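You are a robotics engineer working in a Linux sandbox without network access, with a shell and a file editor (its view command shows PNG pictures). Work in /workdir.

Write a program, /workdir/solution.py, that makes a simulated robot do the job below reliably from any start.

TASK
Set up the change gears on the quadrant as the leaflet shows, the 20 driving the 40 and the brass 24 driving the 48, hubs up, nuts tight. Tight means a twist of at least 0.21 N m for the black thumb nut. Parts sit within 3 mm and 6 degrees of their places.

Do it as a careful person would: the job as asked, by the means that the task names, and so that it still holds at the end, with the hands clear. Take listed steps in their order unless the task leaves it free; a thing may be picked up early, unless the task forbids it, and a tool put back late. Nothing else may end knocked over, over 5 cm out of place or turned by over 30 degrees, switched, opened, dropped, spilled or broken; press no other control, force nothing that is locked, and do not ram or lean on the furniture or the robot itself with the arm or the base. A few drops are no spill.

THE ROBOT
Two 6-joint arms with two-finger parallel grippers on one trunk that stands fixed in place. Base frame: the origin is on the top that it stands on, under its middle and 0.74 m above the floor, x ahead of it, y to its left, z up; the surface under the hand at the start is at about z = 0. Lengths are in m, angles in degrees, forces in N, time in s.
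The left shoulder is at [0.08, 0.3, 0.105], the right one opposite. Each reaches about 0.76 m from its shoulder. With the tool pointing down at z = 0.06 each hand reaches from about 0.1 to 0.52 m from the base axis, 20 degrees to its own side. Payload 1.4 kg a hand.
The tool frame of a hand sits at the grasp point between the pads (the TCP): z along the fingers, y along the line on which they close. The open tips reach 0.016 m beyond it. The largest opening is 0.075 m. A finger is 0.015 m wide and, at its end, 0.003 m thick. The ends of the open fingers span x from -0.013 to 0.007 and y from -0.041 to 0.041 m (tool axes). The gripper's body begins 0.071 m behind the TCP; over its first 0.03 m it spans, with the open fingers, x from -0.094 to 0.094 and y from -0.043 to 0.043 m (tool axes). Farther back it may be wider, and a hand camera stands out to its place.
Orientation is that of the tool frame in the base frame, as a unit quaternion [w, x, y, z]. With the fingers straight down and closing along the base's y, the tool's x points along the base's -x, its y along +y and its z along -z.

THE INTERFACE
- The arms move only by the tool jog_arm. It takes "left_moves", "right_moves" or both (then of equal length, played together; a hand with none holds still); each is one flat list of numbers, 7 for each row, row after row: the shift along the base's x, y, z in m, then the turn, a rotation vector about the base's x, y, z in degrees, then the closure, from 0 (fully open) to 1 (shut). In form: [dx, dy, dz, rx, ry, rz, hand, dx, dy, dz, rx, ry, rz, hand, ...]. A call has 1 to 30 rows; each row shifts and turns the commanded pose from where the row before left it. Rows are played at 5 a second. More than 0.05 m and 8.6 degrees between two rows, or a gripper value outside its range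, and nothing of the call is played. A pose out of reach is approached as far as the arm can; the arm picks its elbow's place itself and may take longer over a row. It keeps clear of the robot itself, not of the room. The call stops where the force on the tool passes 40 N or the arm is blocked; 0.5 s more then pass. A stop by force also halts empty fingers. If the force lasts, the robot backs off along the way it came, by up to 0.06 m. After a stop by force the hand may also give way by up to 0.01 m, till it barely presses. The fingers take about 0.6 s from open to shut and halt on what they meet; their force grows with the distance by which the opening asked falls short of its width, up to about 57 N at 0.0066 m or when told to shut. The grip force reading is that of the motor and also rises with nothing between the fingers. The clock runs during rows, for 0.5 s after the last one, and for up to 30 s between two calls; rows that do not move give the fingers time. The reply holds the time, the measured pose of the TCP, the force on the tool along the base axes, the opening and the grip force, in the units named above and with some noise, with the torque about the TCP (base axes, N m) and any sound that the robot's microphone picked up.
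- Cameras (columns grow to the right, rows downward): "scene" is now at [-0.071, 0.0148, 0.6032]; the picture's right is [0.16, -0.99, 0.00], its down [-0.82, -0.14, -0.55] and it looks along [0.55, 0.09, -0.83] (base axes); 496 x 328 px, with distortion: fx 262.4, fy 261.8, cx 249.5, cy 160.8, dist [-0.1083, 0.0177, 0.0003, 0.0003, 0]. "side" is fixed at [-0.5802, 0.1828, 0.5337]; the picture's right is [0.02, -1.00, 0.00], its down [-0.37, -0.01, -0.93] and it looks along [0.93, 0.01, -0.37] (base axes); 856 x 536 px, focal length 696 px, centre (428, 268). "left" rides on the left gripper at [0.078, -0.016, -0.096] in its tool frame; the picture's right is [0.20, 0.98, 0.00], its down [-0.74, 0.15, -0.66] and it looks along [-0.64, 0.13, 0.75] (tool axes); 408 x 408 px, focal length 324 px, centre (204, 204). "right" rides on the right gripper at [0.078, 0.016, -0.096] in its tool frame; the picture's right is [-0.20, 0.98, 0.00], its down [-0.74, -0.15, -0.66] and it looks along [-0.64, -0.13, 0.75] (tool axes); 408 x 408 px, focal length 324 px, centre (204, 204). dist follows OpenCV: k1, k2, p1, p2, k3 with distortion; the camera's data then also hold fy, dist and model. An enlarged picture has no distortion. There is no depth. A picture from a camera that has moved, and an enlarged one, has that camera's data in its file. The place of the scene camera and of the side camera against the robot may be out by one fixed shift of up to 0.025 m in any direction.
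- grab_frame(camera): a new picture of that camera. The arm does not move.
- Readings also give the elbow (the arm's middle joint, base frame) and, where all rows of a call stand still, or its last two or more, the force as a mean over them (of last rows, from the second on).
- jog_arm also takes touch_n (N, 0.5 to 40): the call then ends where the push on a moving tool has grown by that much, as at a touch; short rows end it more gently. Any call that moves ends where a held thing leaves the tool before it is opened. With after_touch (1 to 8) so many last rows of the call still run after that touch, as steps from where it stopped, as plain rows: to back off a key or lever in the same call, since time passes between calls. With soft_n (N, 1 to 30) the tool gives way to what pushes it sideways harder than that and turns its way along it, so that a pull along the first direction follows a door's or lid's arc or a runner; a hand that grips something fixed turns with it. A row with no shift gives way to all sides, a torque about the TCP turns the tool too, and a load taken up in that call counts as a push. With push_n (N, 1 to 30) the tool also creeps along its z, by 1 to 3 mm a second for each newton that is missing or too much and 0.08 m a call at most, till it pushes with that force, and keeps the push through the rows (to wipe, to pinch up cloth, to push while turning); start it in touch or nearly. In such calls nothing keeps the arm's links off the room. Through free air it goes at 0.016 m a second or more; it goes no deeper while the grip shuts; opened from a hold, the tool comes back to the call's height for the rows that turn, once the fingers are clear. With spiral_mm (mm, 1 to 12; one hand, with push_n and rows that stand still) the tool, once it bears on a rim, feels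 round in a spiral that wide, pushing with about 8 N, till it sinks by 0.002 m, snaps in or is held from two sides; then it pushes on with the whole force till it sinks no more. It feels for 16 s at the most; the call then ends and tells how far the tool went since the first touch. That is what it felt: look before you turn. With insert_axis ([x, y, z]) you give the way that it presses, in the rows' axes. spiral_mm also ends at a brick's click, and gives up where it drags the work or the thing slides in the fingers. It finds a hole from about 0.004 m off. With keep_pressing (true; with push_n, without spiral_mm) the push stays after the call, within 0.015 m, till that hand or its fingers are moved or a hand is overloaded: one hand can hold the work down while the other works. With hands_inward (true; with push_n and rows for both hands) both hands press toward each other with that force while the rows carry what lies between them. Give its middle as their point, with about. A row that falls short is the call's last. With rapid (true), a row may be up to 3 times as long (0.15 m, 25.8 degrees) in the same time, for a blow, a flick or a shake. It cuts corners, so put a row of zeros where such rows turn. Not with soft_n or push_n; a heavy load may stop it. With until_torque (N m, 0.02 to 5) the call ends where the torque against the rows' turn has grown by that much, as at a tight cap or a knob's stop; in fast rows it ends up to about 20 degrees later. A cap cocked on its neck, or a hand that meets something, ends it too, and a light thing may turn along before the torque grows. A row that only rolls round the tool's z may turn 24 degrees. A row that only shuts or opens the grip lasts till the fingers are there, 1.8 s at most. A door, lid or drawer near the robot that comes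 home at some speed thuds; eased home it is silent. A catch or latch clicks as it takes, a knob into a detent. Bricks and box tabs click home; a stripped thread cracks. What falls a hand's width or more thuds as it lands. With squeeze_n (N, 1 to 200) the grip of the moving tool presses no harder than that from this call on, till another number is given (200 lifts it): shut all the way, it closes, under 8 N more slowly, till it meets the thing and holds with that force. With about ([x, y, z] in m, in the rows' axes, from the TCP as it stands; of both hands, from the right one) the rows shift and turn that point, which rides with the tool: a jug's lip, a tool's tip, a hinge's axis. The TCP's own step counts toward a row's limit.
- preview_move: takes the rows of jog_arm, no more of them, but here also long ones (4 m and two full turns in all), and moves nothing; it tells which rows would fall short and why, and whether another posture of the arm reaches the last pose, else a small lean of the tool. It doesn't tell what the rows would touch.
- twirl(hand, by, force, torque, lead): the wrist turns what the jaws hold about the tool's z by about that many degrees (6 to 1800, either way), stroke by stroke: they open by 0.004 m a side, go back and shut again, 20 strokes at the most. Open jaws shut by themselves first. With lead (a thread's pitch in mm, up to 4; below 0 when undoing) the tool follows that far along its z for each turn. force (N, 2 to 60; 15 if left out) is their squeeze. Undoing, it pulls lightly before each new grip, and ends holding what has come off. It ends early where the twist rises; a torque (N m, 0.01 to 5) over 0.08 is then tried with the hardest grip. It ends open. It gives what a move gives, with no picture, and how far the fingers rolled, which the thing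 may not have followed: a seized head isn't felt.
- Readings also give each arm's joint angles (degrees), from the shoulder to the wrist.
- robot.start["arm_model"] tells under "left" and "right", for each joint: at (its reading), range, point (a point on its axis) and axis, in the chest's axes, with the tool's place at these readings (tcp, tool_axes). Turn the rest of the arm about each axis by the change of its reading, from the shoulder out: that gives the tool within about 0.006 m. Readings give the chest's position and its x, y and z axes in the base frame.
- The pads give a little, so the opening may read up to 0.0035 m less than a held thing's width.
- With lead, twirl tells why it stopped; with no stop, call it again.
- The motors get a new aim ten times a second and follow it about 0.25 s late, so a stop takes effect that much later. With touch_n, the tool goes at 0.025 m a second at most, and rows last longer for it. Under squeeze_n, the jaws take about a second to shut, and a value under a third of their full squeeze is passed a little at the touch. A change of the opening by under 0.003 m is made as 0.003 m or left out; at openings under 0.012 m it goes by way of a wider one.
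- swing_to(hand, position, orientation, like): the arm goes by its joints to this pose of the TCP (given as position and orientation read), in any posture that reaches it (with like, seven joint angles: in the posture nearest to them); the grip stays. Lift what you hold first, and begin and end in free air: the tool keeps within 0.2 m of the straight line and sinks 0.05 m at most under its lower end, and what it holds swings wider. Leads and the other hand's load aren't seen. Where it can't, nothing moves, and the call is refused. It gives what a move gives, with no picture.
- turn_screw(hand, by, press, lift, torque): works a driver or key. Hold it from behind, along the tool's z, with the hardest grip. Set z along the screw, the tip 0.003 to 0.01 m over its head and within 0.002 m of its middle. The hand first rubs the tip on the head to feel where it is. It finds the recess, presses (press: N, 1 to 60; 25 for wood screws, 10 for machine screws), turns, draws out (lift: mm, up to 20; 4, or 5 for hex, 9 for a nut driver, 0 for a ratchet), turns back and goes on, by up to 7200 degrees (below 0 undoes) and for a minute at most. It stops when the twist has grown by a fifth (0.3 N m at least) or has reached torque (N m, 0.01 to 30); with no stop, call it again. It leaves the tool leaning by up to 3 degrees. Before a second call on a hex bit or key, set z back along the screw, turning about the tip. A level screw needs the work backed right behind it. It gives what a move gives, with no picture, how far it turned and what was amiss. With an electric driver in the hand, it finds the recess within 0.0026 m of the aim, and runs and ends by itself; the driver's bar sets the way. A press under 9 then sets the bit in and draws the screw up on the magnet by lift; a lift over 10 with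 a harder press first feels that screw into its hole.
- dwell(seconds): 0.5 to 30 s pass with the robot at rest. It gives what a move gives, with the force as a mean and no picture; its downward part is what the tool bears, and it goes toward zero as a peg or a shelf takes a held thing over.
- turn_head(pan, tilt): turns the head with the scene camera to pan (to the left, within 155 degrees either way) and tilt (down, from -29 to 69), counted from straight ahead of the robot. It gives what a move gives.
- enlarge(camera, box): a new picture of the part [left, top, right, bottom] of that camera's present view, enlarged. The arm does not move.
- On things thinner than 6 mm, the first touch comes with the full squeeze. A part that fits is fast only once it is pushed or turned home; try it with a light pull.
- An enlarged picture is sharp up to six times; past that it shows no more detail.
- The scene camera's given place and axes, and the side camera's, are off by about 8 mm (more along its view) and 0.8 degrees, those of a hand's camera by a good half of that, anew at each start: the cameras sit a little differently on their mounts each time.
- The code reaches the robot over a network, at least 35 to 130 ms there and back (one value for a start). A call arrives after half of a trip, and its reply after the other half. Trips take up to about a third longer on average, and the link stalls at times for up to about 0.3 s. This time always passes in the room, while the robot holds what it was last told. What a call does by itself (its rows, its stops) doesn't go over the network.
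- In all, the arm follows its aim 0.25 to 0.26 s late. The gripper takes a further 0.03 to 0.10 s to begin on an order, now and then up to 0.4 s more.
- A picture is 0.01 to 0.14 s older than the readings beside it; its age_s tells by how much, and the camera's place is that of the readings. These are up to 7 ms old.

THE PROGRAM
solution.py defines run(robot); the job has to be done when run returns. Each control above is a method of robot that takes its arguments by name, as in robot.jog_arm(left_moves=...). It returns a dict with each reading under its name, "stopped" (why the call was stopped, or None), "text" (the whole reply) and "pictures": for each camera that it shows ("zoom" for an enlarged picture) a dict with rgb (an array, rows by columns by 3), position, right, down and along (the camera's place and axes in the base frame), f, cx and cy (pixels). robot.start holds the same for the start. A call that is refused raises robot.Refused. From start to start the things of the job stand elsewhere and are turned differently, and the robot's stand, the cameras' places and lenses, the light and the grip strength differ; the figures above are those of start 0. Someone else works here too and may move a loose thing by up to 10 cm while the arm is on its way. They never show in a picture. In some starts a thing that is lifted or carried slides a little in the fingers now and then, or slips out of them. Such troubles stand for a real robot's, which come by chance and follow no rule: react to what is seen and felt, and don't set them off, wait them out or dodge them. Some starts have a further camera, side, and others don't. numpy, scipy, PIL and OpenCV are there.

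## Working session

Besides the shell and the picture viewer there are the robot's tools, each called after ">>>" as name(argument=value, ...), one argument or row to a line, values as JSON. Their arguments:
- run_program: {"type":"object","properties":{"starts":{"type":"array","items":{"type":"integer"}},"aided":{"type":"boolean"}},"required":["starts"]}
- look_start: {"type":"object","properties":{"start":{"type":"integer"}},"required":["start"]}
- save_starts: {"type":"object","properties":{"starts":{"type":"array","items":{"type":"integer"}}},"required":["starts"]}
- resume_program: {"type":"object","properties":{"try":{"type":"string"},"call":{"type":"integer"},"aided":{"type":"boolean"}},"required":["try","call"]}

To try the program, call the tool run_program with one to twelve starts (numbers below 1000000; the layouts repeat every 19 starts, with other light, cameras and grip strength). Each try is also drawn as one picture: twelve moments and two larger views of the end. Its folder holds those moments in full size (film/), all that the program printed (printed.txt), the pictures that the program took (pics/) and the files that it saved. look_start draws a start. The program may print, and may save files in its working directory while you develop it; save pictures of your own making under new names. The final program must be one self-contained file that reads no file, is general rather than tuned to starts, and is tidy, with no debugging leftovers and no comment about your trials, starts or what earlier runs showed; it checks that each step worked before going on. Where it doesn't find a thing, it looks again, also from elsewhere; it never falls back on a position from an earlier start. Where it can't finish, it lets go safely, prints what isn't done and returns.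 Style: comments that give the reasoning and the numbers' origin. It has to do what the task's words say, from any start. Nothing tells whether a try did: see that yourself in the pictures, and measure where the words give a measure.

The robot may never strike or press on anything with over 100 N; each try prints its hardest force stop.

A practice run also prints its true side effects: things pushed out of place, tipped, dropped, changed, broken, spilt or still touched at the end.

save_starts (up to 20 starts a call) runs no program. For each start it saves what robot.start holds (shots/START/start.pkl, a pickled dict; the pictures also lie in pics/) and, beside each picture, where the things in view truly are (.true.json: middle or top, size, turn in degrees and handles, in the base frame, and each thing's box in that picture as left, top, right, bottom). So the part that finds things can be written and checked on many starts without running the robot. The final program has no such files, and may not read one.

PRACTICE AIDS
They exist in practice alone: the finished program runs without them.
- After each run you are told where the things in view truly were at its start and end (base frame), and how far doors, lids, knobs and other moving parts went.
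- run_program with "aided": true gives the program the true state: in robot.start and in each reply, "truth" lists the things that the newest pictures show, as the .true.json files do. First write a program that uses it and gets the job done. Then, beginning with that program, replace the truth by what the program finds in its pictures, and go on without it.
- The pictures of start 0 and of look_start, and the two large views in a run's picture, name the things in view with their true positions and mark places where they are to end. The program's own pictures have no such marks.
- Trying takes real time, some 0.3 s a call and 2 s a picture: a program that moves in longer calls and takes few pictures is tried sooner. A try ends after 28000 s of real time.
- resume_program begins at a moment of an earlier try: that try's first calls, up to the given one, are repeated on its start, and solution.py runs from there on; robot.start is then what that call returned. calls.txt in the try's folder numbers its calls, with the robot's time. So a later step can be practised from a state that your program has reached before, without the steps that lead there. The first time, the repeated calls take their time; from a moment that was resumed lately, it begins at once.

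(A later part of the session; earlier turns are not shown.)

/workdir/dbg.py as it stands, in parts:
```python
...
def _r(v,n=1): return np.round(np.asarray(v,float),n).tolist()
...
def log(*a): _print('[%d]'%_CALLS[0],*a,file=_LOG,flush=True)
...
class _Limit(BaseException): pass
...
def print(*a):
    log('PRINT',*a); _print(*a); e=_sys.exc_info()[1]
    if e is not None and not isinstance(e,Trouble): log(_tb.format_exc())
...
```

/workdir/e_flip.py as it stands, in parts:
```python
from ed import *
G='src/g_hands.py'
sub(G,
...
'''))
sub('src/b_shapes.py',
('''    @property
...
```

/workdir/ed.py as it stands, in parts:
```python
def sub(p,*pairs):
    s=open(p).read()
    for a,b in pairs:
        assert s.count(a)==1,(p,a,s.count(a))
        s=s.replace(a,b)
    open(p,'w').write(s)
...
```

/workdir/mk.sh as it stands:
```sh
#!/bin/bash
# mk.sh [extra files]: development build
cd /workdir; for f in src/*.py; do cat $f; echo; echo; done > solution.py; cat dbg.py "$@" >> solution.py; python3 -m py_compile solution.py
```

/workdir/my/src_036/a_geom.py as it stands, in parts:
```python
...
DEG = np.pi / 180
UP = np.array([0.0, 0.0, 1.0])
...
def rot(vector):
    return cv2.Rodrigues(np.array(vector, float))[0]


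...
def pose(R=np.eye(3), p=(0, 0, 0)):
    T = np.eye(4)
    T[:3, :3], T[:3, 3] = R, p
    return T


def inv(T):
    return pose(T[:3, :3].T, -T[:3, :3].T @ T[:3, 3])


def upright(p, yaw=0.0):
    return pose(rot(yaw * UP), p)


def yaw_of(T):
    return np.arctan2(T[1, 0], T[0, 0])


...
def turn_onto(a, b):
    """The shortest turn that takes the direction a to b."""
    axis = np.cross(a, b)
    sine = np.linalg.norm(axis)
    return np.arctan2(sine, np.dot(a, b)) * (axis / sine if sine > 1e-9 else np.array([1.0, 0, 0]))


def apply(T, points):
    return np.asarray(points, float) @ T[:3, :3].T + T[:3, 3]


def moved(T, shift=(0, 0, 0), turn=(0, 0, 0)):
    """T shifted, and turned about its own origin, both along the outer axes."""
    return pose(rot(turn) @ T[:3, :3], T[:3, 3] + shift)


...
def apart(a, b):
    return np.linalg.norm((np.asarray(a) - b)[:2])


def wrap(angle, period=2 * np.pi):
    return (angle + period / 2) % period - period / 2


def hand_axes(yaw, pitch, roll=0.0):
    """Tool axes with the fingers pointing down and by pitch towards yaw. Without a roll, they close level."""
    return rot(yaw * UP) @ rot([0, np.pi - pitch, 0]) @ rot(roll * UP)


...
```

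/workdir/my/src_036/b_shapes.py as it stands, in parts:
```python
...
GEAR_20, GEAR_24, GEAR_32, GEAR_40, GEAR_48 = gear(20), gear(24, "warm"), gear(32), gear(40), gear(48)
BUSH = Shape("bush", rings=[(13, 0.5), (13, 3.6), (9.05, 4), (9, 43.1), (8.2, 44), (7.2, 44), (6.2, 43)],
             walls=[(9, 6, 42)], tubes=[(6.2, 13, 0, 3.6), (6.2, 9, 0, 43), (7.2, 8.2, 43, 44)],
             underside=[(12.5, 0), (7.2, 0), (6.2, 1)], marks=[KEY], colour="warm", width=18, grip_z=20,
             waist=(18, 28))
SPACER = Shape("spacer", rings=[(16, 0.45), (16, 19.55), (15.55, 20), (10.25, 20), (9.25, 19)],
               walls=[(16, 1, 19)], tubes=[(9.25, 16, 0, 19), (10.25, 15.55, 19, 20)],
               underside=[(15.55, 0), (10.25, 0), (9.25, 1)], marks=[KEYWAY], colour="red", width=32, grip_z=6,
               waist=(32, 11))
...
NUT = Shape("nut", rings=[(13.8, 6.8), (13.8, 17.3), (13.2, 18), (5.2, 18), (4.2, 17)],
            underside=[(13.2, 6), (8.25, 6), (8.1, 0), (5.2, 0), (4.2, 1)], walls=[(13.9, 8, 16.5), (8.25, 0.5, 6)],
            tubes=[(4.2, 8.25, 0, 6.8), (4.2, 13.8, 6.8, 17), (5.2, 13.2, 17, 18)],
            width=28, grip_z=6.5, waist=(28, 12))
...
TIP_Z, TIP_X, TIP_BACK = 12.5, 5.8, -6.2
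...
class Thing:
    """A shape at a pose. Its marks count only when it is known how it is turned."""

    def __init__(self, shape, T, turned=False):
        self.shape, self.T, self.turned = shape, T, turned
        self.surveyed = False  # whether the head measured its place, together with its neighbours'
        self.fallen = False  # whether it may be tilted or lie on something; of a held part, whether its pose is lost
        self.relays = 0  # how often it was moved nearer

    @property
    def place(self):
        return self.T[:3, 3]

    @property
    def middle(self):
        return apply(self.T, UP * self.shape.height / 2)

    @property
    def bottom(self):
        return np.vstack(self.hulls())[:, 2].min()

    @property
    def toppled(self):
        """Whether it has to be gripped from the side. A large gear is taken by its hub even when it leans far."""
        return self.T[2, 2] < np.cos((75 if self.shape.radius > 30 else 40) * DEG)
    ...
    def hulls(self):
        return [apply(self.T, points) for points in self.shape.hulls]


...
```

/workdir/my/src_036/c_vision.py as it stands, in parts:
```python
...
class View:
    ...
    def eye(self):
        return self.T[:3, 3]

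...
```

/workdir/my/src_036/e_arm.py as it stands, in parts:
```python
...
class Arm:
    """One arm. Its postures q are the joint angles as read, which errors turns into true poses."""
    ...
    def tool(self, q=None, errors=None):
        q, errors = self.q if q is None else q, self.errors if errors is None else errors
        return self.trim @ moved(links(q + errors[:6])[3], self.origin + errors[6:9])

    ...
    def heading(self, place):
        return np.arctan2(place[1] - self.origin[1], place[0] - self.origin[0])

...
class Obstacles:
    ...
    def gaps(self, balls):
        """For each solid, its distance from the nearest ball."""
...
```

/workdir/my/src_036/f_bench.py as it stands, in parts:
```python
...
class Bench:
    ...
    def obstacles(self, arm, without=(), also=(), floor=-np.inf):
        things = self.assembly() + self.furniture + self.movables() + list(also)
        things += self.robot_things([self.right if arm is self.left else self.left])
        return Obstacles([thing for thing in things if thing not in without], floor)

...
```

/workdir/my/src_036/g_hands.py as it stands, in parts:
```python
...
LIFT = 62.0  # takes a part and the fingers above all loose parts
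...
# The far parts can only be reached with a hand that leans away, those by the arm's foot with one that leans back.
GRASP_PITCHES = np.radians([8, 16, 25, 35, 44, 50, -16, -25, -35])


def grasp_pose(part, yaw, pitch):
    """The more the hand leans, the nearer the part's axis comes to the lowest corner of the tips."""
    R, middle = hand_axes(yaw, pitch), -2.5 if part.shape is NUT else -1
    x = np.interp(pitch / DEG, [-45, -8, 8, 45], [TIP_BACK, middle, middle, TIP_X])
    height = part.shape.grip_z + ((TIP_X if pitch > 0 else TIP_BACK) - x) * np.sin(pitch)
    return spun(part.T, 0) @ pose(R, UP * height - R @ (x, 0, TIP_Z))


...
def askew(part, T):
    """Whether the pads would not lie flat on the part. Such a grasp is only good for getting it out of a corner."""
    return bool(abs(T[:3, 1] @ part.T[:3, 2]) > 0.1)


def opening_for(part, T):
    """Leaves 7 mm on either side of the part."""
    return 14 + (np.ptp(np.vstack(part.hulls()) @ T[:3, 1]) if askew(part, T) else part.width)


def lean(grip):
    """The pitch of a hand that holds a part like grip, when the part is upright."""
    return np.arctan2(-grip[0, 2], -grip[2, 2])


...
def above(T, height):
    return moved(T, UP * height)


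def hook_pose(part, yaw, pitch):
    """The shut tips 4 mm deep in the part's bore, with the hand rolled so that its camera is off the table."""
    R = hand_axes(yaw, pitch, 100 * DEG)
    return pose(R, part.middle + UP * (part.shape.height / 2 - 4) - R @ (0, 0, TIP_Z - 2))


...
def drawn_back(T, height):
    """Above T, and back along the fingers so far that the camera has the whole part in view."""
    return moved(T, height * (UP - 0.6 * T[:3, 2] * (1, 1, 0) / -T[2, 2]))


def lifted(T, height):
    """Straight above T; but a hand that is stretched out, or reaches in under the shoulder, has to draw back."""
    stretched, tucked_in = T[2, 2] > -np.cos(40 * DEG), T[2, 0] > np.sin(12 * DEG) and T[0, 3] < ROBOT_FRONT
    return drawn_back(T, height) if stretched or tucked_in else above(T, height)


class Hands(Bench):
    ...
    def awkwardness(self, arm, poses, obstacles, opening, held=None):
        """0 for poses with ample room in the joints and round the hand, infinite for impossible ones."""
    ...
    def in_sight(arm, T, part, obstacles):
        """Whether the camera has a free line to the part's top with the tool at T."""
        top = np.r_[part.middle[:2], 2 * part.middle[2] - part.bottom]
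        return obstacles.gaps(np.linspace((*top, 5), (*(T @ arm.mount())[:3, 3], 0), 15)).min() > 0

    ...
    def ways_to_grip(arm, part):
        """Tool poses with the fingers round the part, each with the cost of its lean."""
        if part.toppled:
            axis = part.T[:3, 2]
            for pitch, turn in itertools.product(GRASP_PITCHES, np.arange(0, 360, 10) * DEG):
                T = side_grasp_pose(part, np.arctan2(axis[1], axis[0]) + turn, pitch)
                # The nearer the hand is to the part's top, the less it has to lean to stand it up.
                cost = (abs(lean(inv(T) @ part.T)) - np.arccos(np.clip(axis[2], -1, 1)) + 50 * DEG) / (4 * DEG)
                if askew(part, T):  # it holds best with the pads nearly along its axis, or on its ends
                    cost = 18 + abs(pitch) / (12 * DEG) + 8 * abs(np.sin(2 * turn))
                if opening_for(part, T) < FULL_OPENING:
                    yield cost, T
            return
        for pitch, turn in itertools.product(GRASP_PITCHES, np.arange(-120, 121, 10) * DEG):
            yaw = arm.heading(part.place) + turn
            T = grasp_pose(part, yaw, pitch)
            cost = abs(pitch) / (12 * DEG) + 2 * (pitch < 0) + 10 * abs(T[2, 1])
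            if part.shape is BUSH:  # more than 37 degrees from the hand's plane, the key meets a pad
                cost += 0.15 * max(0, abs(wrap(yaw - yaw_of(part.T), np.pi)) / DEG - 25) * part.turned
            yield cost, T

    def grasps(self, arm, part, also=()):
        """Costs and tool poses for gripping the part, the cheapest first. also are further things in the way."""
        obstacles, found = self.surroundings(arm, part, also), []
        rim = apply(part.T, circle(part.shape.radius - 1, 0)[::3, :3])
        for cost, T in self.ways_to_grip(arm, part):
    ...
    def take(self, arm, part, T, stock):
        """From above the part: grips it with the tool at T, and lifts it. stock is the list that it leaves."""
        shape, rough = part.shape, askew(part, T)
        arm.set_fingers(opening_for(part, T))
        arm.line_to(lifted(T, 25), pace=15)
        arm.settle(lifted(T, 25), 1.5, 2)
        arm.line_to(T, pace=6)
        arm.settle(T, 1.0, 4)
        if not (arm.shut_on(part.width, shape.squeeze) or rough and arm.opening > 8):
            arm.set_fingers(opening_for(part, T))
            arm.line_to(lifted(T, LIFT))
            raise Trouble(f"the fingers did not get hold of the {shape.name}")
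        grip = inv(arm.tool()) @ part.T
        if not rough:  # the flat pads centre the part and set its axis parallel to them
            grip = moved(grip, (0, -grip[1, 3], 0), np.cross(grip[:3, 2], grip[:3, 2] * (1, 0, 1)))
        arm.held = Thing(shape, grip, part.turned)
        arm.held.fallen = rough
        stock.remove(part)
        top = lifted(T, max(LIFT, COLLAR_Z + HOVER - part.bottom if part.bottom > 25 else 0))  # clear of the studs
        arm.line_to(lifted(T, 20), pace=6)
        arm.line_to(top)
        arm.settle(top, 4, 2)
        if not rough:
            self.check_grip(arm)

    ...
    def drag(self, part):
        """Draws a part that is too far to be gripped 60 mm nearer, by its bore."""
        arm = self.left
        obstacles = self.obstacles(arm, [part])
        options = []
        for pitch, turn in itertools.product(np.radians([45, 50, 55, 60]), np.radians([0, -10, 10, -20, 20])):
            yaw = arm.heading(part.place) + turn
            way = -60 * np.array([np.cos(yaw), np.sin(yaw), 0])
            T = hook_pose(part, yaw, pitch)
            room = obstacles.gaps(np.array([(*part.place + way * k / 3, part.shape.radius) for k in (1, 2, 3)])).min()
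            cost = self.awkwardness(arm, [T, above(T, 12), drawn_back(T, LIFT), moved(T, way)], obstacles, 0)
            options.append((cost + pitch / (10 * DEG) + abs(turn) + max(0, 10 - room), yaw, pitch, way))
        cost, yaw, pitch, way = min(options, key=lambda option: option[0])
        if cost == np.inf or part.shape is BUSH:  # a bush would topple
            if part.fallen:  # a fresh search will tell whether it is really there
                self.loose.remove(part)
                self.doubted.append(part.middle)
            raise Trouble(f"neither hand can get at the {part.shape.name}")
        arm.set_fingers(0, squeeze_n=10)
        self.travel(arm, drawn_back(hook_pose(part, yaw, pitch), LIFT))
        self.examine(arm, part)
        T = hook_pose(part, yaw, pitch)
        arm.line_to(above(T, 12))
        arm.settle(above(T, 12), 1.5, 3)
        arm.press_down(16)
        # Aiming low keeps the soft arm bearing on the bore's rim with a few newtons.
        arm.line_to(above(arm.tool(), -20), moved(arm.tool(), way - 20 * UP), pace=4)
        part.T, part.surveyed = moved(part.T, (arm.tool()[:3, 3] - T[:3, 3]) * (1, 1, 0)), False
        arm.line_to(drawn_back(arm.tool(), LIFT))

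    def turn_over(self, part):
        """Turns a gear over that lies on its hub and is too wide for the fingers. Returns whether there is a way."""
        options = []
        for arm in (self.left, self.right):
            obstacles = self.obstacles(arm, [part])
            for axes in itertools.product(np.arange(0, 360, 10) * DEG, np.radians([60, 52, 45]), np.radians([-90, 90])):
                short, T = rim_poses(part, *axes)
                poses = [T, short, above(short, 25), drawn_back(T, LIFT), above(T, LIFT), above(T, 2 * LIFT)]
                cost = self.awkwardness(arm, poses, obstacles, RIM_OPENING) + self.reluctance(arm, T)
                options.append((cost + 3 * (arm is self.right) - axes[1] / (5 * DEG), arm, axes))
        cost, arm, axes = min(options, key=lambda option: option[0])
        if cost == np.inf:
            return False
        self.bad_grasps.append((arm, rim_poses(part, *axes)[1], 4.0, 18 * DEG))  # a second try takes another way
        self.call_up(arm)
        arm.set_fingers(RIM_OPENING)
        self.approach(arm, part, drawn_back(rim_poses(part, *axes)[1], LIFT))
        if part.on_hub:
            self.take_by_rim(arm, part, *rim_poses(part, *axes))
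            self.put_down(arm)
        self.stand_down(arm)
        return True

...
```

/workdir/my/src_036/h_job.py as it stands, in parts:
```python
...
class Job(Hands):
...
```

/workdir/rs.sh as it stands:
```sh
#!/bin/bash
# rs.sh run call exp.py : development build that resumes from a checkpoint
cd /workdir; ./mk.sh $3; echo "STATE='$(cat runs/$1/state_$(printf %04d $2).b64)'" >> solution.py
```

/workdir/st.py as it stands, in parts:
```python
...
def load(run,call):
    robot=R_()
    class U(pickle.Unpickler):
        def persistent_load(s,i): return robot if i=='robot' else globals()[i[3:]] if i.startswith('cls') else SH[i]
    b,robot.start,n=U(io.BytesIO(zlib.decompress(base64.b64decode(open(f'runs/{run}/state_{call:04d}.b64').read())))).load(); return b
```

View /workdir/runs/036_start331/film.png

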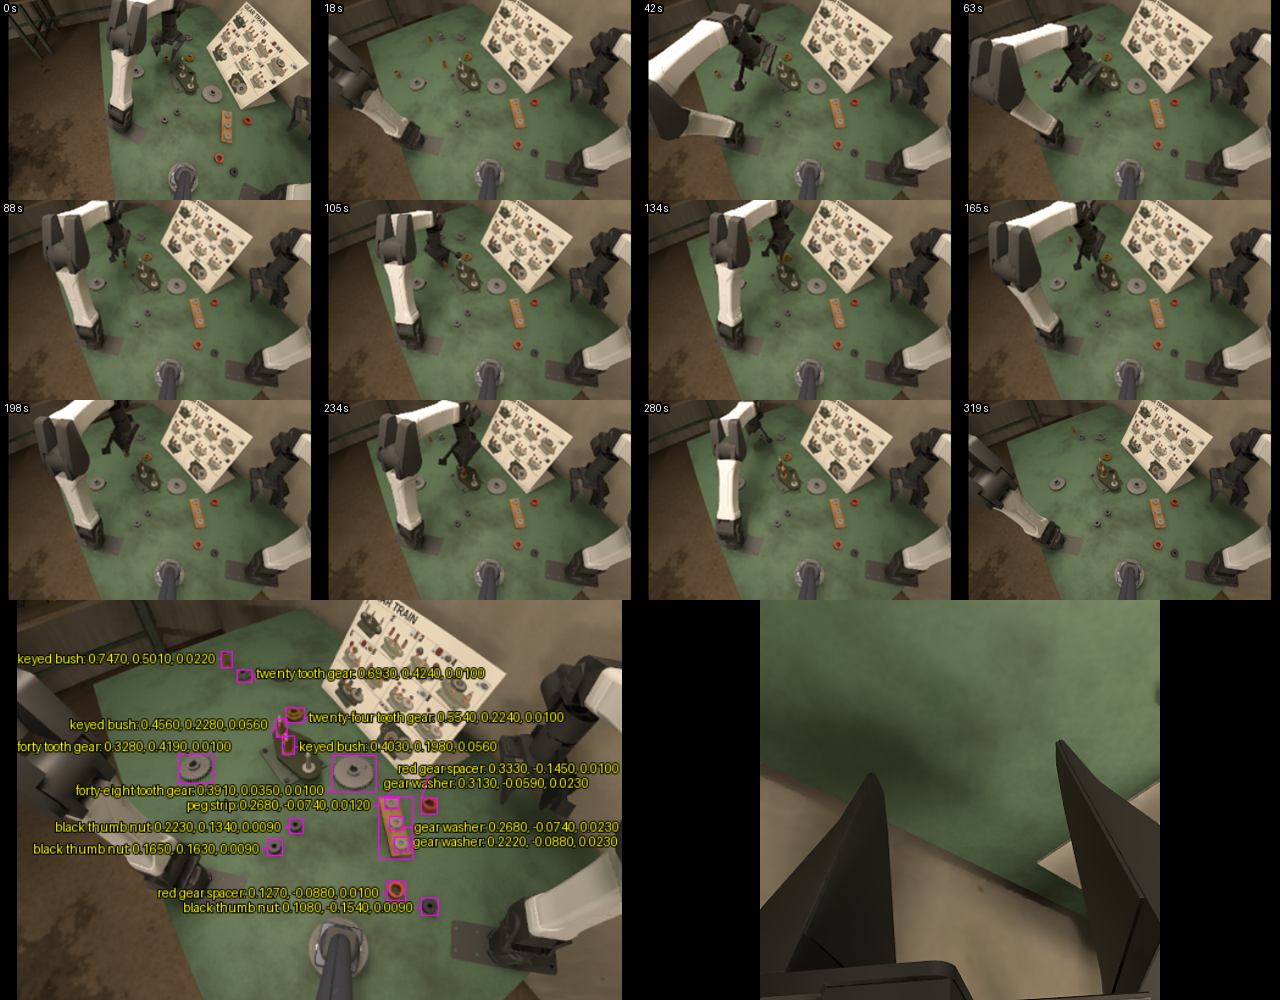

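```bash
cd /workdir && ./mk.sh && cat st.py | head -30; ls runs/036_start331/state*; cat > t44.py <<'EOF'
from st import *
b=load('036_start331',180); arm=b.left; arm.trim=np.eye(4)
p=[t for t in b.loose if t.shape is BUSH][0]; print(p.place, p.fallen, p.surveyed, apart(p.place,arm.origin+arm.errors[6:9]), b.table.round().tolist())
ob=b.obstacles(arm,b.loose); yaw=arm.heading(p.place); o=(arm.origin+arm.errors[6:9])*(1,1,0)
def far(f):
    best=None
    for r in range(560,800,4):
        if f(o+r*np.array([np.cos(yaw),np.sin(yaw),0]))<np.inf: best=r
    return best
for shape in (BUSH,GEAR_20,GEAR_40,NUT,SPACER):
    def g(c):
        t=Thing(shape,upright(c)); T=[grasp_pose(t,yaw,x) for x in GRASP_PITCHES[:6]]
        return min(b.awkwardness(arm,[T,lifted(T,25),lifted(T,LIFT),drawn_back(T,LIFT)],ob,opening_for(t,T)) for T in T)
    res=[]
    for pitch in (50,60,66,72,78):
        def d(c):
            T=hook_pose(Thing(shape,upright(c)),yaw,pitch*DEG)
            return b.awkwardness(arm,[T,above(T,12),drawn_back(T,LIFT)],ob,0)
        res.append((pitch,far(d)))
    print(shape.name,'grasp',far(g),'drag',res)
for z in (24,30,36):
  for pitch in (50,56,62,68,74,80):
    res=[]
    for roll in (-60,-45,-30,-15,0,15,30,45,60):
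        def g(c):
            R=hand_axes(yaw,pitch*DEG,roll*DEG); T=pose(R,c+z*UP-R@(0,0,TIP_Z-6))
            return b.awkwardness(arm,[T,lifted(T,25),lifted(T,LIFT)],ob,50)
        res.append((roll,far(g)))
    print(z,pitch,[r for r in res if r[1]])
EOF
python3 t44.py
```

```text
from lib import *
import io,base64,zlib
class R_: pass
def load(run,call):
    robot=R_()
    class U(pickle.Unpickler):
        def persistent_load(s,i): return robot if i=='robot' else globals()[i[3:]] if i.startswith('cls') else SH[i]
    b,robot.start,n=U(io.BytesIO(zlib.decompress(base64.b64decode(open(f'runs/{run}/state_{call:04d}.b64').read())))).load(); return b
runs/036_start331/state_0046.b64
runs/036_start331/state_0098.b64
runs/036_start331/state_0147.b64
runs/036_start331/state_0173.b64
runs/036_start331/state_0180.b64
runs/036_start331/state_0181.b64
runs/036_start331/state_0182.b64
runs/036_start331/state_0183.b64
runs/036_start331/state_0184.b64
runs/036_start331/state_0185.b64
runs/036_start331/state_0186.b64
runs/036_start331/state_0187.b64
runs/036_start331/state_0188.b64
runs/036_start331/state_0189.b64
runs/036_start331/state_0190.b64
runs/036_start331/state_0191.b64
runs/036_start331/state_0192.b64
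[756.47681239 511.74349943   0.        ] False False 730.3165316673994 [[620.0, 896.0], [560.0, 896.0], [-148.0, 188.0], [-52.0, -268.0], [8.0, -328.0], [284.0, -528.0], [996.0, 180.0], [996.0, 520.0]]
bush grasp 680 drag [(50, 716), (60, 748), (66, 760), (72, 768), (78, None)]
20-tooth gear grasp 680 drag [(50, 720), (60, 748), (66, None), (72, None), (78, None)]
40-tooth gear grasp 680 drag [(50, 720), (60, 748), (66, None), (72, None), (78, None)]
nut grasp 684 drag [(50, 720), (60, 748), (66, None), (72, None), (78, None)]
spacer grasp 684 drag [(50, 720), (60, 748), (66, None), (72, None), (78, None)]
24 50 [(-60, 696), (-45, 688), (-30, 684), (-15, 680), (0, 680), (15, 680), (30, 684), (45, 688), (60, 696)]
24 56 [(-60, 716), (-45, 712), (-30, 708), (-15, 704), (45, 712), (60, 716)]
24 62 [(-45, 728)]
24 68 [(-45, 744)]
24 74 []
24 80 []
30 50 [(-60, 696), (-45, 688), (-30, 684), (-15, 680), (0, 680), (15, 680), (30, 684), (45, 688), (60, 696)]
30 56 [(-60, 716), (-45, 708), (-30, 704), (-15, 704), (0, 700), (15, 704), (30, 704), (45, 708), (60, 716)]
30 62 [(-60, 732), (-45, 728), (-30, 724), (45, 728), (60, 732)]
30 68 [(-60, 748), (-45, 744)]
30 74 [(-60, 760)]
30 80 []
36 50 [(-60, 692), (-45, 688), (-30, 680), (-15, 676), (0, 676), (15, 676), (30, 680), (45, 688), (60, 692)]
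36 56 [(-60, 716), (-45, 708), (-30, 704), (-15, 700), (0, 700), (15, 700), (30, 704), (45, 708), (60, 716)]
36 62 [(-60, 732), (-45, 728), (-30, 724), (-15, 720), (45, 728), (60, 732)]
36 68 [(-60, 748), (-45, 744), (60, 748)]
36 74 [(-60, 760), (-45, 756)]
36 80 [(-60, 768)]
```

```bash
cd /workdir && python3 - <<'EOF'
from ed import *
sub('src/g_hands.py',
('''GRASP_PITCHES = np.radians([8, 16, 25, 35, 44, 50, -16, -25, -35])
''','''GRASP_PITCHES = np.radians([8, 16, 25, 35, 44, 50, -16, -25, -35])
# A flatter hand reaches up to 80 mm farther still, but has to roll to keep its camera off the table: pitch, roll.
FLAT_HANDS = np.radians([(56, 0), (62, 15), (62, 30), (65, 45), (68, 45), (70, 55), (74, 60)])
'''),
('''    """Whether the pads would not lie flat on the part. Such a grasp is only good for getting it out of a corner."""
''','''    """Whether the pads would not lie flat on the part. Such a grasp is only good for getting it out of a corner."""
'''),
('''    """Leaves 7 mm on either side of the part."""
    return 14 + (np.ptp(np.vstack(part.hulls()) @ T[:3, 1]) if askew(part, T) else part.width)
''','''    """Leaves 7 mm on either side of the part; but from that wide, the tips would get down beside the 20's teeth."""
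    room = 4 if part.shape is GEAR_20 and not part.fallen else 7
    return 2 * room + (np.ptp(np.vstack(part.hulls()) @ T[:3, 1]) if askew(part, T) else part.width)
'''),
('''    return pose(R, part.middle + UP * (part.shape.height / 2 - 4) - R @ (0, 0, TIP_Z - 2))
''','''    return pose(R, part.top - 4 * UP - R @ (0, 0, TIP_Z - 2))
'''),
('''        top = np.r_[part.middle[:2], 2 * part.middle[2] - part.bottom]
        return obstacles.gaps(np.linspace((*top, 5),''','''        return obstacles.gaps(np.linspace((*part.top, 5),'''),
('''                cost += 0.15 * max(0, abs(wrap(yaw - yaw_of(part.T), np.pi)) / DEG - 25) * part.turned
            yield cost, T
''','''                cost += 0.15 * max(0, abs(wrap(yaw - yaw_of(part.T), np.pi)) / DEG - 25) * part.turned
            yield cost, T
        if part.shape is BUSH:  # it is tall enough for a flat hand, whose pads tip it into line as they shut
            for (pitch, roll), side, turn in itertools.product(FLAT_HANDS, (-1, 1), np.arange(-20, 21, 10) * DEG):
                R = hand_axes(arm.heading(part.place) + turn, pitch, side * roll)
                yield 15 + 10 * abs(R[2, 1]), pose(R, apply(part.T, 32 * UP) - R @ (0, 0, TIP_Z - 7))
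'''),
('''        shape, rough = part.shape, askew(part, T)
''','''        shape, rough = part.shape, part.toppled and askew(part, T)
'''),
('''        if cost == np.inf or part.shape is BUSH:  # a bush would topple
''','''        if cost == np.inf:
'''),
('''            grip = moved(grip, (0, -grip[1, 3], 0), np.cross(grip[:3, 2], grip[:3, 2] * (1, 0, 1)))
''','''            pinch = grip[:3, 3] + grip[:3, 2] * (grip[:3, 2] @ (UP * (TIP_Z - 7) - grip[:3, 3]))
            turn = turn_onto(grip[:3, 2], grip[:3, 2] * (1, 0, 1))
            grip = pose(rot(turn), pinch * (1, 0, 1)) @ moved(grip, -pinch)
'''))
sub('src/b_shapes.py',
('''    @property
    def toppled(self):
''','''    @property
    def top(self):
        """The point over its middle that is level with its highest one."""
        return np.r_[self.middle[:2], np.vstack(self.hulls())[:, 2].max()]

    @property
    def toppled(self):
'''))
EOF
./mk.sh; cat > t45.py <<'EOF'
from st import *
b=load('036_start331',180); arm=b.left
p=[t for t in b.loose if t.shape is BUSH][0]; home=p.place.copy(); yaw=arm.heading(home)
for d in (-50,-40,-30,-20,-10,0,10,20,30):
    p.T=upright(home+d*np.array([np.cos(yaw),np.sin(yaw),0])); g=b.grasps(arm,p)
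    print(d,len(g),[(round(c,1),round(np.arccos(-T[2,2])/DEG),round(np.arcsin(T[2,1])/DEG),round(opening_for(p,T))) for c,T in g[:3]])
    if g:
        T=g[0][1]; grip=inv(T)@p.T
        pinch = grip[:3, 3] + grip[:3, 2] * (grip[:3, 2] @ (UP * (TIP_Z - 7) - grip[:3, 3]))
        turn = turn_onto(grip[:3, 2], grip[:3, 2] * (1, 0, 1))
        g2 = pose(rot(turn), pinch * (1, 0, 1)) @ moved(grip, -pinch); print('   ',grip[:3,2:].T.round(2).tolist(),g2[:3,2:].T.round(2).tolist(),lean(g2)/DEG)
EOF
python3 t45.py
```

```text
-50 33 [(np.float64(4.2), 50, 0, 32), (np.float64(5.5), 50, 0, 32), (np.float64(5.8), 50, 0, 32)]
    [[-0.77, 0.0, -0.64], [21.12, 0.0, 25.36]] [[-0.77, 0.0, -0.64], [21.12, 0.0, 25.36]] 49.99999999999999
-40 30 [(np.float64(17.5), 56, 0, 32), (np.float64(17.5), 56, 0, 32), (np.float64(17.5), 56, 0, 32)]
    [[-0.83, 0.0, -0.56], [26.53, 0.0, 23.39]] [[-0.83, 0.0, -0.56], [26.53, 0.0, 23.39]] 56.00000000000001
-30 26 [(np.float64(17.5), 56, 0, 32), (np.float64(17.5), 56, 0, 32), (np.float64(18.4), 56, 0, 32)]
    [[-0.83, 0.0, -0.56], [26.53, 0.0, 23.39]] [[-0.83, 0.0, -0.56], [26.53, 0.0, 23.39]] 56.00000000000001
-20 19 [(np.float64(20.8), 62, -26, 53), (np.float64(20.9), 62, -26, 53), (np.float64(20.9), 62, -26, 53)]
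    [[-0.76, -0.44, -0.47], [24.47, 14.13, 20.52]] [[-0.85, -0.0, -0.52], [27.27, 0.0, 22.24]] 58.45152440045265
-10 18 [(np.float64(20.9), 62, -26, 53), (np.float64(20.9), 62, -26, 53), (np.float64(21.0), 62, -26, 53)]
    [[-0.76, -0.44, -0.47], [24.47, 14.13, 20.52]] [[-0.85, -0.0, -0.52], [27.27, 0.0, 22.24]] 58.45152440045265
0 12 [(np.float64(21.8), 65, -40, 58), (np.float64(22.2), 68, -41, 59), (np.float64(22.9), 65, -40, 58)]
    [[-0.64, -0.64, -0.42], [20.51, 20.51, 19.02]] [[-0.83, 0.0, -0.55], [26.71, -0.0, 23.12]] 56.596801265758025
10 7 [(np.float64(25.0), 70, -50, 61), (np.float64(25.2), 65, -40, 58), (np.float64(25.8), 65, -40, 58)]
    [[-0.54, -0.77, -0.34], [17.25, 24.63, 16.44]] [[-0.84, 0.0, -0.54], [27.02, 0.0, 22.65]] 57.602310239967636
20 2 [(np.float64(26.9), 70, -50, 61), (np.float64(27.2), 70, -50, 61)]
    [[-0.54, -0.77, -0.34], [17.25, 24.63, 16.44]] [[-0.84, 0.0, -0.54], [27.02, 0.0, 22.65]] 57.602310239967636
30 0 []
```

```bash
cd /workdir && cat > exp14.py <<'EOF'
_sf=Arm.shut_on
def shut_on(a,w,q):
    for k in (0,1):
        if k: r=_sf(a,w,q)
        _N[0]+=1; cv2.imwrite('s%03d.jpg'%_N[0],a.robot.grab_frame(camera=a.side)["pictures"][a.side]['rgb'][:,:,::-1])
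    log('shut',a.opening,_r(a.tool()[:3,3])); return r
Arm.shut_on=shut_on
_mo=Job.mount
def mount(s,stud):
    _mo(s,stud)
    if s.done==3: raise _Limit('enough')
Job.mount=mount
LIMIT=1200
EOF
./rs.sh 036_start331 180 exp14.py
```

```text
(no output)
```

>>> resume_program(
  try="036_start331",
  call=180,
  aided=true,
)

```text
start 331: the program ran to its end; ended at 910 s after 343 calls; force stops 0; side effects: none; picture: runs/037_start331/film.png
truly, at the start (base frame, m): keyed bush middle [0.352, 0.537, 0.022], turned -125.0 degrees; gear washer middle [0.313, -0.059, 0.023], turned -163.0 degrees; keyed bush middle [0.462, 0.319, 0.022], turned -95.0 degrees; gear washer middle [0.268, -0.074, 0.023], turned -163.0 degrees; keyed bush middle [0.652, 0.481, 0.022], turned -92.0 degrees; gear washer middle [0.222, -0.088, 0.023], turned -163.0 degrees; twenty tooth gear middle [0.693, 0.424, 0.01], turned 30.0 degrees; forty tooth gear middle [0.328, 0.419, 0.01], turned 17.0 degrees; twenty-four tooth gear middle [0.554, 0.224, 0.01], turned 59.0 degrees; forty-eight tooth gear middle [0.391, 0.035, 0.01], turned 31.0 degrees; red gear spacer middle [0.127, -0.088, 0.01], turned -163.0 degrees; red gear spacer middle [0.333, -0.145, 0.01], turned 83.0 degrees; black thumb nut middle [0.223, 0.134, 0.009], turned -126.0 degrees; black thumb nut middle [0.165, 0.163, 0.009], turned -171.0 degrees; black thumb nut middle [0.108, -0.154, 0.009], turned -148.0 degrees; peg strip middle [0.268, -0.074, 0.012], turned -163.0 degrees
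truly, at the end (base frame, m): keyed bush middle [0.403, 0.198, 0.056], turned 164.0 degrees; gear washer middle [0.313, -0.059, 0.023], turned -163.0 degrees; keyed bush middle [0.456, 0.228, 0.056], turned -176.0 degrees; gear washer middle [0.268, -0.074, 0.023], turned -163.0 degrees; keyed bush middle [0.364, 0.137, 0.056], turned 152.0 degrees; gear washer middle [0.222, -0.088, 0.023], turned -163.0 degrees; twenty tooth gear middle [0.456, 0.229, 0.048], turned -175.0 degrees; forty tooth gear middle [0.328, 0.419, 0.01], turned 17.0 degrees; twenty-four tooth gear middle [0.554, 0.224, 0.01], turned 59.0 degrees; forty-eight tooth gear middle [0.391, 0.035, 0.01], turned 31.0 degrees; red gear spacer middle [0.127, -0.088, 0.01], turned -163.0 degrees; red gear spacer middle [0.333, -0.145, 0.01], turned 83.0 degrees; black thumb nut middle [0.223, 0.134, 0.009], turned -126.0 degrees; black thumb nut middle [0.165, 0.163, 0.009], turned -171.0 degrees; black thumb nut middle [0.108, -0.154, 0.009], turned -148.0 degrees; peg strip middle [0.268, -0.074, 0.012], turned -163.0 degrees
Trouble: the bush is not seen in the hand
Trouble: the left arm stopped in row 3 (left hand): the held thing left the tool; the commanded pose is now the measured one
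~~~~~~~~~~~~~~~~~~~~~~~~~~~~~~~~~~~~~~~~~~~^^^^^^
  File "solution.py", line 2587, in mount
    if s.done==3: raise _Limit('enough')
                  ^^^^^^^^^^^^^^^^^^^^^^
<run_path>._Limit: enough
```

```bash
cd /workdir; grep -v "  key\|inspect\|free_hand\|plate share" runs/037_start331/log.txt | cut -c1-200 | head -60; ls runs/037_start331/s0*jpg
```

```text
[180] ===== bush C t 286.4
[180] plan -> ('bush', [756.5, 511.7, 0.0], 0, False, 'left', 'direct', False, 'q', [19.0, 70.0, 40.0, 6.0, 1.0, -43.0], 'pitch', 65, 'lean', 57)
[182] PREVIEW 1 0 every row is in reach
[185]   v1 bush share 0.34 [-3.4, -2.0, 1.3, 0.3, -0.0, 0.0] sd [0.8, 0.6, 0.5, 0.1, 0.1, 1.1] rng -0.5 0.2s
[185] examine -> ('trim', [2.5, 0.9, -3.0])
[185] plan -> ('bush', [751.4, 511.0, 0.0], -90, True, 'left', 'direct', False, 'q', [18.0, 73.0, 32.0, 15.0, -0.0, -29.0], 'pitch', 62, 'lean', 58)
[191]   v2 bush share 0.56 [-3.2, -2.7, -2.4, 0.4, -0.1, 0.0] sd [0.9, 0.5, 0.5, 0.1, 0.1, 1.1] rng -0.3 0.1s
[191] examine -> ('trim', [2.5, 0.9, -3.6])
[191] plan -> ('bush', [750.7, 506.3, 0.0], -90, True, 'left', 'direct', False, 'q', [18.0, 71.0, 34.0, 14.0, -0.0, -29.0], 'pitch', 62, 'lean', 58)
[205] shut 16.2 [747.3, 504.7, 34.0]
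[210]   v5 bush share 0.40 [-1.3, 0.1, -2.7, 0.2, 1.8, -1.1] sd [0.3, 0.1, 0.6, 0.4, 0.3, 0.3] rng -1.0 0.1s
[210] SLID bush [-1.3, 0.1, -2.7, 0.2, 1.8, -1.1]
[210] take -> ('opening', 16.2, 'held', [25.6, 0.1, 18.1], 'tilt', np.float64(60.4))
[210] relay ('left', 'bush')
[214]   v6 bush share 0.27 [0.3, 0.5, 0.6, 0.0, 2.4, -0.2] sd [0.3, 0.1, 0.6, 0.4, 0.2, 0.3] rng 0.4 0.1s
[214]   v7 bush share 0.29 [0.1, 0.8, 1.0, -0.0, 2.5, 0.0] sd [0.3, 0.1, 0.8, 0.4, 0.3, 0.3] rng 0.1 0.1s
[230] press_down -> ('depth 57.0 left 6.2', [372.6, 327.9, -1.3], [0.6, 1.0, 0.1])
[232] put_down -> ([372.6, 327.9, -0.0], -176, 'tilt', 0, True)
[232] plan -> ('bush', [372.6, 327.9, -0.0], -176, True, 'left', 'direct', False, 'q', [4.0, 15.0, 108.0, 50.0, -2.0, -0.0], 'pitch', 8, 'lean', 8)
[237]   v8 bush share 0.41 [-5.9, 9.5, 0.3, 0.1, -0.5, 0.0] sd [0.5, 0.2, 1.0, 0.1, 0.1, 4.6] rng -0.1 0.3s
[237]   v9 bush share 0.49 [-6.4, 9.6, 0.7, 0.3, -0.2, 0.0] sd [0.5, 0.2, 1.0, 0.1, 0.1, 1.4] rng -0.0 0.4s
[237]   v10 bush share 0.49 [-0.9, 0.2, 0.7, 0.3, -0.2, 0.0] sd [0.5, 0.2, 1.0, 0.1, 0.1, 4.6] rng -0.1 0.2s
[237]   v11 bush share 0.49 [-1.0, 0.2, 0.8, 0.3, -0.2, 0.0] sd [0.5, 0.2, 1.0, 0.1, 0.1, 1.4] rng -0.0 0.3s
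[237]   v12 bush share 0.13 [0.8, -3.6, -0.3, 6.7, 8.5, -0.0] sd [0.6, 0.2, 1.0, 0.7, 0.6, 4.5] rng 0.0 0.2s
[237]   v13 bush share 0.14 [7.0, 3.7, -9.0, -3.0, 3.1, 0.0] sd [0.7, 0.3, 1.1, 0.1, 0.2, 1.4] rng 0.3 0.3s
[237]   v14 bush share 0.49 [-0.9, 0.2, 0.7, 0.3, -0.2, 0.0] sd [0.5, 0.2, 1.0, 0.1, 0.1, 4.6] rng -0.1 0.2s
[237]   v15 bush share 0.49 [-1.0, 0.2, 0.8, 0.3, -0.2, 0.0] sd [0.5, 0.2, 1.0, 0.1, 0.1, 1.4] rng -0.0 0.4s
[237]   v16 bush share 0.18 [-0.1, 1.4, -3.4, 0.9, 3.7, 0.3] sd [0.4, 0.2, 0.9, 0.6, 0.3, 4.5] rng 0.2 0.2s
[237]   v17 bush share 0.16 [0.9, 1.7, -5.2, 0.9, 3.4, 0.3] sd [0.5, 0.2, 1.0, 0.2, 0.2, 1.4] rng 0.1 0.3s
[237]   v18 bush share 0.14 [-0.1, -0.4, -0.0, -0.2, -0.6, -0.5] sd [0.6, 0.2, 1.1, 3.5, 1.2, 2.7] rng -0.0 0.2s
[237]   v19 bush share 0.13 [0.1, -0.2, -0.2, 0.0, -0.9, -0.4] sd [0.7, 0.2, 1.1, 1.1, 0.4, 0.8] rng 0.0 0.3s
[237]   v20 bush share 0.16 [-0.4, 2.3, 0.1, -3.3, 0.8, -5.2] sd [0.5, 0.2, 1.2, 3.8, 0.9, 2.3] rng 0.0 0.2s
[237]   v21 bush share 0.17 [6.7, 3.3, -16.4, -0.2, -0.6, -0.7] sd [0.6, 0.2, 1.4, 1.2, 0.4, 0.7] rng 0.6 0.3s
[237]   v22 bush share 0.16 [-1.5, -3.6, -2.7, -5.8, 9.2, -5.4] sd [0.6, 0.2, 1.1, 3.8, 1.1, 2.2] rng 0.1 0.2s
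[237]   v23 bush share 0.13 [7.2, 0.4, -14.1, -1.2, -0.1, -3.5] sd [0.7, 0.3, 1.1, 1.3, 0.5, 0.5] rng 0.4 0.3s
[237] measure_fallen -> (True, 'bush', [366.0, 338.0, 22.0], 'tilt', 0, 'bottom', 0.0, False, 'true', [([403.0, 198.0, 56.0], 0), ([456.0, 228.0, 56.0], 0)])
[237] examine -> ('trim', [0.0, 0.0, -0.8])
[237] plan -> ('bush', [366.1, 337.5, 0.0], 151, True, 'left', 'direct', True, 'q', [5.0, 14.0, 109.0, 50.0, -0.0, 9.0], 'pitch', 8, 'lean', 8)
[247] shut 18.599999999999998 [363.4, 336.3, 32.3]
[250]   v26 bush share 0.11 [3.1, -2.0, 3.3, -0.5, -2.6, 0.1] sd [0.4, 0.1, 0.7, 0.2, 0.3, 0.7] rng 0.3 0.1s
[250]   v27 bush share 0.24 [9.9, -0.0, 9.2, -0.1, -0.5, 0.0] sd [0.4, 0.1, 0.8, 0.1, 0.2, 0.7] rng 0.2 0.1s
[250] take TROUBLE the bush is not seen in the hand
[250] PRINT Trouble: the bush is not seen in the hand
[254]   v28 bush share 0.10 [0.7, -1.5, 2.0, -0.3, -2.6, 0.1] sd [0.4, 0.1, 0.6, 0.2, 0.2, 0.7] rng 0.3 0.1s
[254]   v29 bush share 0.22 [9.9, -0.2, 7.9, -0.3, -2.6, 0.1] sd [0.4, 0.1, 0.8, 0.1, 0.3, 0.7] rng 0.1 0.1s
[255] STOPPED jog_arm stopped in row 3 (left hand): the held thing left the tool; the commanded pose is now the measured one
[255] put_down TROUBLE the left arm stopped in row 3 (left hand): the held thing left the tool; the commanded pose is now the measured one
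[255] PRINT Trouble: the left arm stopped in row 3 (left hand): the held thing left the tool; the commanded pose is now the measured one
[256] NOGRIP 18.599999999999998 0.0 at [366.4, 327.5, 89.8]
[278] take_stock -> [('was', 222.0, -85.0), ('was', 268.0, -70.0), ('was', 315.0, -56.0), ('48-', 393.0, 38.0), ('nut', 167.0, 168.0), ('nut', 224.0, 138.0), ('nut', 108.0, -151.0), ('spa', 334.0, -14
[278] survey -> ((12, 57), [[400.0, 374.0, 11.0], [792.0, 729.0, 11.0], [730.0, 791.0, 11.0]])
[283] take_stock -> [('was', 222.0, -85.0), ('was', 268.0, -70.0), ('was', 315.0, -56.0), ('48-', 393.0, 38.0), ('nut', 167.0, 168.0), ('nut', 224.0, 138.0), ('nut', 108.0, -151.0), ('spa', 334.0, -14
[285]   v32 bush share 0.52 [0.8, -0.3, -1.2, 0.2, 1.1, 2.5] sd [0.8, 0.4, 1.4, 4.5, 0.2, 0.5] rng 0.3 0.2s
[285]   v33 bush share 0.52 [0.9, -0.2, -1.4, 0.2, 1.1, 2.5] sd [0.8, 0.4, 1.4, 1.4, 0.1, 0.2] rng 0.1 0.3s
[285]   v34 bush share 0.19 [-3.8, 2.1, -4.1, 0.5, 12.7, 5.2] sd [0.9, 0.4, 1.3, 4.3, 0.5, 1.4] rng 0.3 0.2s
[285]   v35 bush share 0.15 [6.0, 3.8, -9.3, 0.1, -1.2, 1.3] sd [1.0, 0.4, 1.4, 1.4, 0.3, 0.2] rng 0.6 0.3s
[285]   v36 bush share 0.54 [1.4, 1.0, -1.6, -0.3, 6.1, 0.0] sd [0.8, 0.4, 1.4, 4.5, 0.2, 0.5] rng 0.4 0.2s
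[285]   v37 bush share 0.46 [1.8, 1.3, -2.5, -0.2, 5.6, -0.1] sd [0.9, 0.4, 1.5, 1.4, 0.2, 0.2] rng 0.2 0.3s
[285]   v38 bush share 0.20 [-0.5, 1.4, -4.5, 0.2, -7.1, -1.5] sd [0.8, 0.4, 1.3, 4.5, 0.3, 0.7] rng 0.7 0.2s
[285]   v39 bush share 0.20 [5.8, 3.2, -10.4, 0.1, -4.3, -1.0] sd [0.9, 0.4, 1.5, 1.4, 0.2, 0.3] rng 0.6 0.3s
runs/037_start331/s003.jpg
runs/037_start331/s004.jpg
runs/037_start331/s024.jpg
runs/037_start331/s025.jpg
runs/037_start331/s062.jpg
runs/037_start331/s063.jpg
runs/037_start331/s082.jpg
runs/037_start331/s083.jpg
```

```bash
cd /workdir && python3 - <<'EOF'
import cv2,glob,numpy as np
d='runs/037_start331/'
f=[d+x for x in ('s003.jpg','s004.jpg','s024.jpg','s025.jpg')]+glob.glob(d+'v011*')+glob.glob(d+'v027*'); im=[cv2.resize(cv2.imread(x),(400,400)) for x in f]
cv2.imwrite('my/far1.jpg',np.vstack([np.hstack(im[:3]),np.hstack(im[3:6])]))
EOF
grep -v "  key\|inspect\|free_hand\|  v[0-9]" runs/037_start331/log.txt | sed -n '/\[285\]/,$p' | cut -c1-190 | head -40
```

```text
[285] measure_fallen -> (True, 'bush', [397.0, 373.0, 11.0], 'tilt', 96, 'bottom', 0.0, True, 'true', [([403.0, 198.0, 56.0], 0), ([456.0, 228.0, 56.0], 0), ([397.0, 371.0, 11.0], 96)])
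[285] ===== bush C t 473.2
[285] plan -> ('bush', [375.3, 371.9, 13.5], -180, False, 'left', 'direct', False, 'q', [10.0, 24.0, 100.0, 49.0, -0.0, 9.0], 'pitch', 8, 'lean', 104)
[290] measure_fallen -> (True, 'bush', [396.0, 373.0, 11.0], 'tilt', 96, 'bottom', 0.0, True, 'true', [([403.0, 198.0, 56.0], 0), ([456.0, 228.0, 56.0], 0), ([397.0, 371.0, 11.0], 96)])
[290] examine -> ('trim', [0.0, 0.0, -1.7])
[290] plan -> ('bush', [374.2, 372.1, 13.4], -135, False, 'left', 'direct', False, 'q', [10.0, 24.0, 100.0, 50.0, -0.0, 9.0], 'pitch', 8, 'lean', 104)
[302] shut 18.3 [400.4, 373.0, 17.8]
[305] take -> ('opening', 18.3, 'held', [26.4, 0.6, 0.9], 'tilt', np.float64(104.0))
[305] relay ('left', 'bush')
[323] press_down -> ('depth 57.0 left 10.0', [437.0, 388.0, 10.4], [-1.6, 0.3, 1.5])
[325] put_down -> ([437.0, 388.0, 13.0], -161, 'tilt', 90, True)
[325] plan -> ('bush', [437.0, 388.0, 13.0], -161, False, 'left', 'direct', False, 'q', [7.0, 31.0, 87.0, 66.0, -17.0, -102.0], 'pitch', 16, 'lean', -74)
[331] measure_fallen -> (True, 'bush', [446.0, 370.0, 11.0], 'tilt', 96, 'bottom', 0.0, True, 'true', [([403.0, 198.0, 56.0], 0), ([456.0, 228.0, 56.0], 0), ([448.0, 366.0, 11.0], 96)])
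[331] examine -> ('trim', [0.0, 0.0, -1.0])
[331] plan -> ('bush', [438.7, 390.5, 13.4], 151, False, 'left', 'direct', False, 'q', [3.0, 34.0, 84.0, 70.0, -26.0, -106.0], 'pitch', 25, 'lean', -71)
[341] shut 18.9 [447.9, 360.9, 17.0]
[344] take -> ('opening', 18.9, 'held', [-26.3, -0.4, 16.0], 'tilt', np.float64(70.5))
[344] relay ('left', 'bush')
[363] press_down -> ('depth 57.0 left 11.6', [275.8, 522.2, 5.1], [0.3, -0.2, 0.9])
[365] put_down -> ([275.8, 522.2, 0.0], -40, 'tilt', 0, True)
[365] plan -> ('bush', [275.8, 522.2, 0.0], -40, False, 'left', 'direct', False, 'q', [44.0, 13.0, 110.0, 50.0, -2.0, -0.0], 'pitch', 8, 'lean', 8)
[370] measure_fallen -> (True, 'bush', [274.0, 527.0, 22.0], 'tilt', 0, 'bottom', 0.0, False, 'true', [([403.0, 198.0, 56.0], 0), ([456.0, 228.0, 56.0], 0)])
[370] examine -> ('trim', [0.0, 0.0, -1.4])
[370] plan -> ('bush', [274.0, 526.7, 0.0], -85, True, 'left', 'direct', True, 'q', [47.0, 14.0, 110.0, 51.0, -5.0, -29.0], 'pitch', 8, 'lean', 8)
[376] examine -> ('trim', [0.0, 0.0, -0.8])
[376] plan -> ('bush', [273.2, 527.4, 0.0], -84, True, 'left', 'direct', True, 'q', [47.0, 14.0, 110.0, 51.0, -5.0, -29.0], 'pitch', 8, 'lean', 8)
[388] shut 17.4 [272.2, 524.2, 32.4]
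[391] take -> ('opening', 17.4, 'held', [1.8, 0.3, 32.8], 'tilt', np.float64(7.7))
[391] mount ('bush', 'C')
[398] take_aim -> ([-0.8, 1.0, -1.3, -0.1, 0.1, 0.1], 'q', [-29.0, 20.0, 77.0, 77.0, 2.0, 19.0])
[418] press_down -> ('depth 49.9 left 0.6', [364.8, 141.1, 34.6], [-0.8, 0.3, -1.4])
[420] mount -> done
[425] ===== 20-tooth gear A t 738.4
[430] plan -> ('20-tooth gear', [700.1, 429.8, 0.0], 0, False, 'left', 'direct', False, 'q', [10.0, 59.0, 51.0, 21.0, -2.0, 0.0], 'pitch', 50, 'lean', 50)
[436] examine -> ('trim', [6.4, -0.6, -3.2])
[436] plan -> ('20-tooth gear', [700.1, 429.8, 0.0], 31, True, 'left', 'direct', False, 'q', [11.0, 65.0, 36.0, 36.0, -2.0, 0.0], 'pitch', 44, 'lean', 44)
[448] shut 31.8 [697.2, 429.4, 27.3]
[451] take -> ('opening', 31.8, 'held', [14.9, -0.1, 21.0], 'tilt', np.float64(43.8))
[451] relay ('left', '20-tooth gear')
[470] press_down -> ('depth 57.0 left 12.0', [296.6, 540.4, 1.0], [-0.1, 0.2, -0.3])
```

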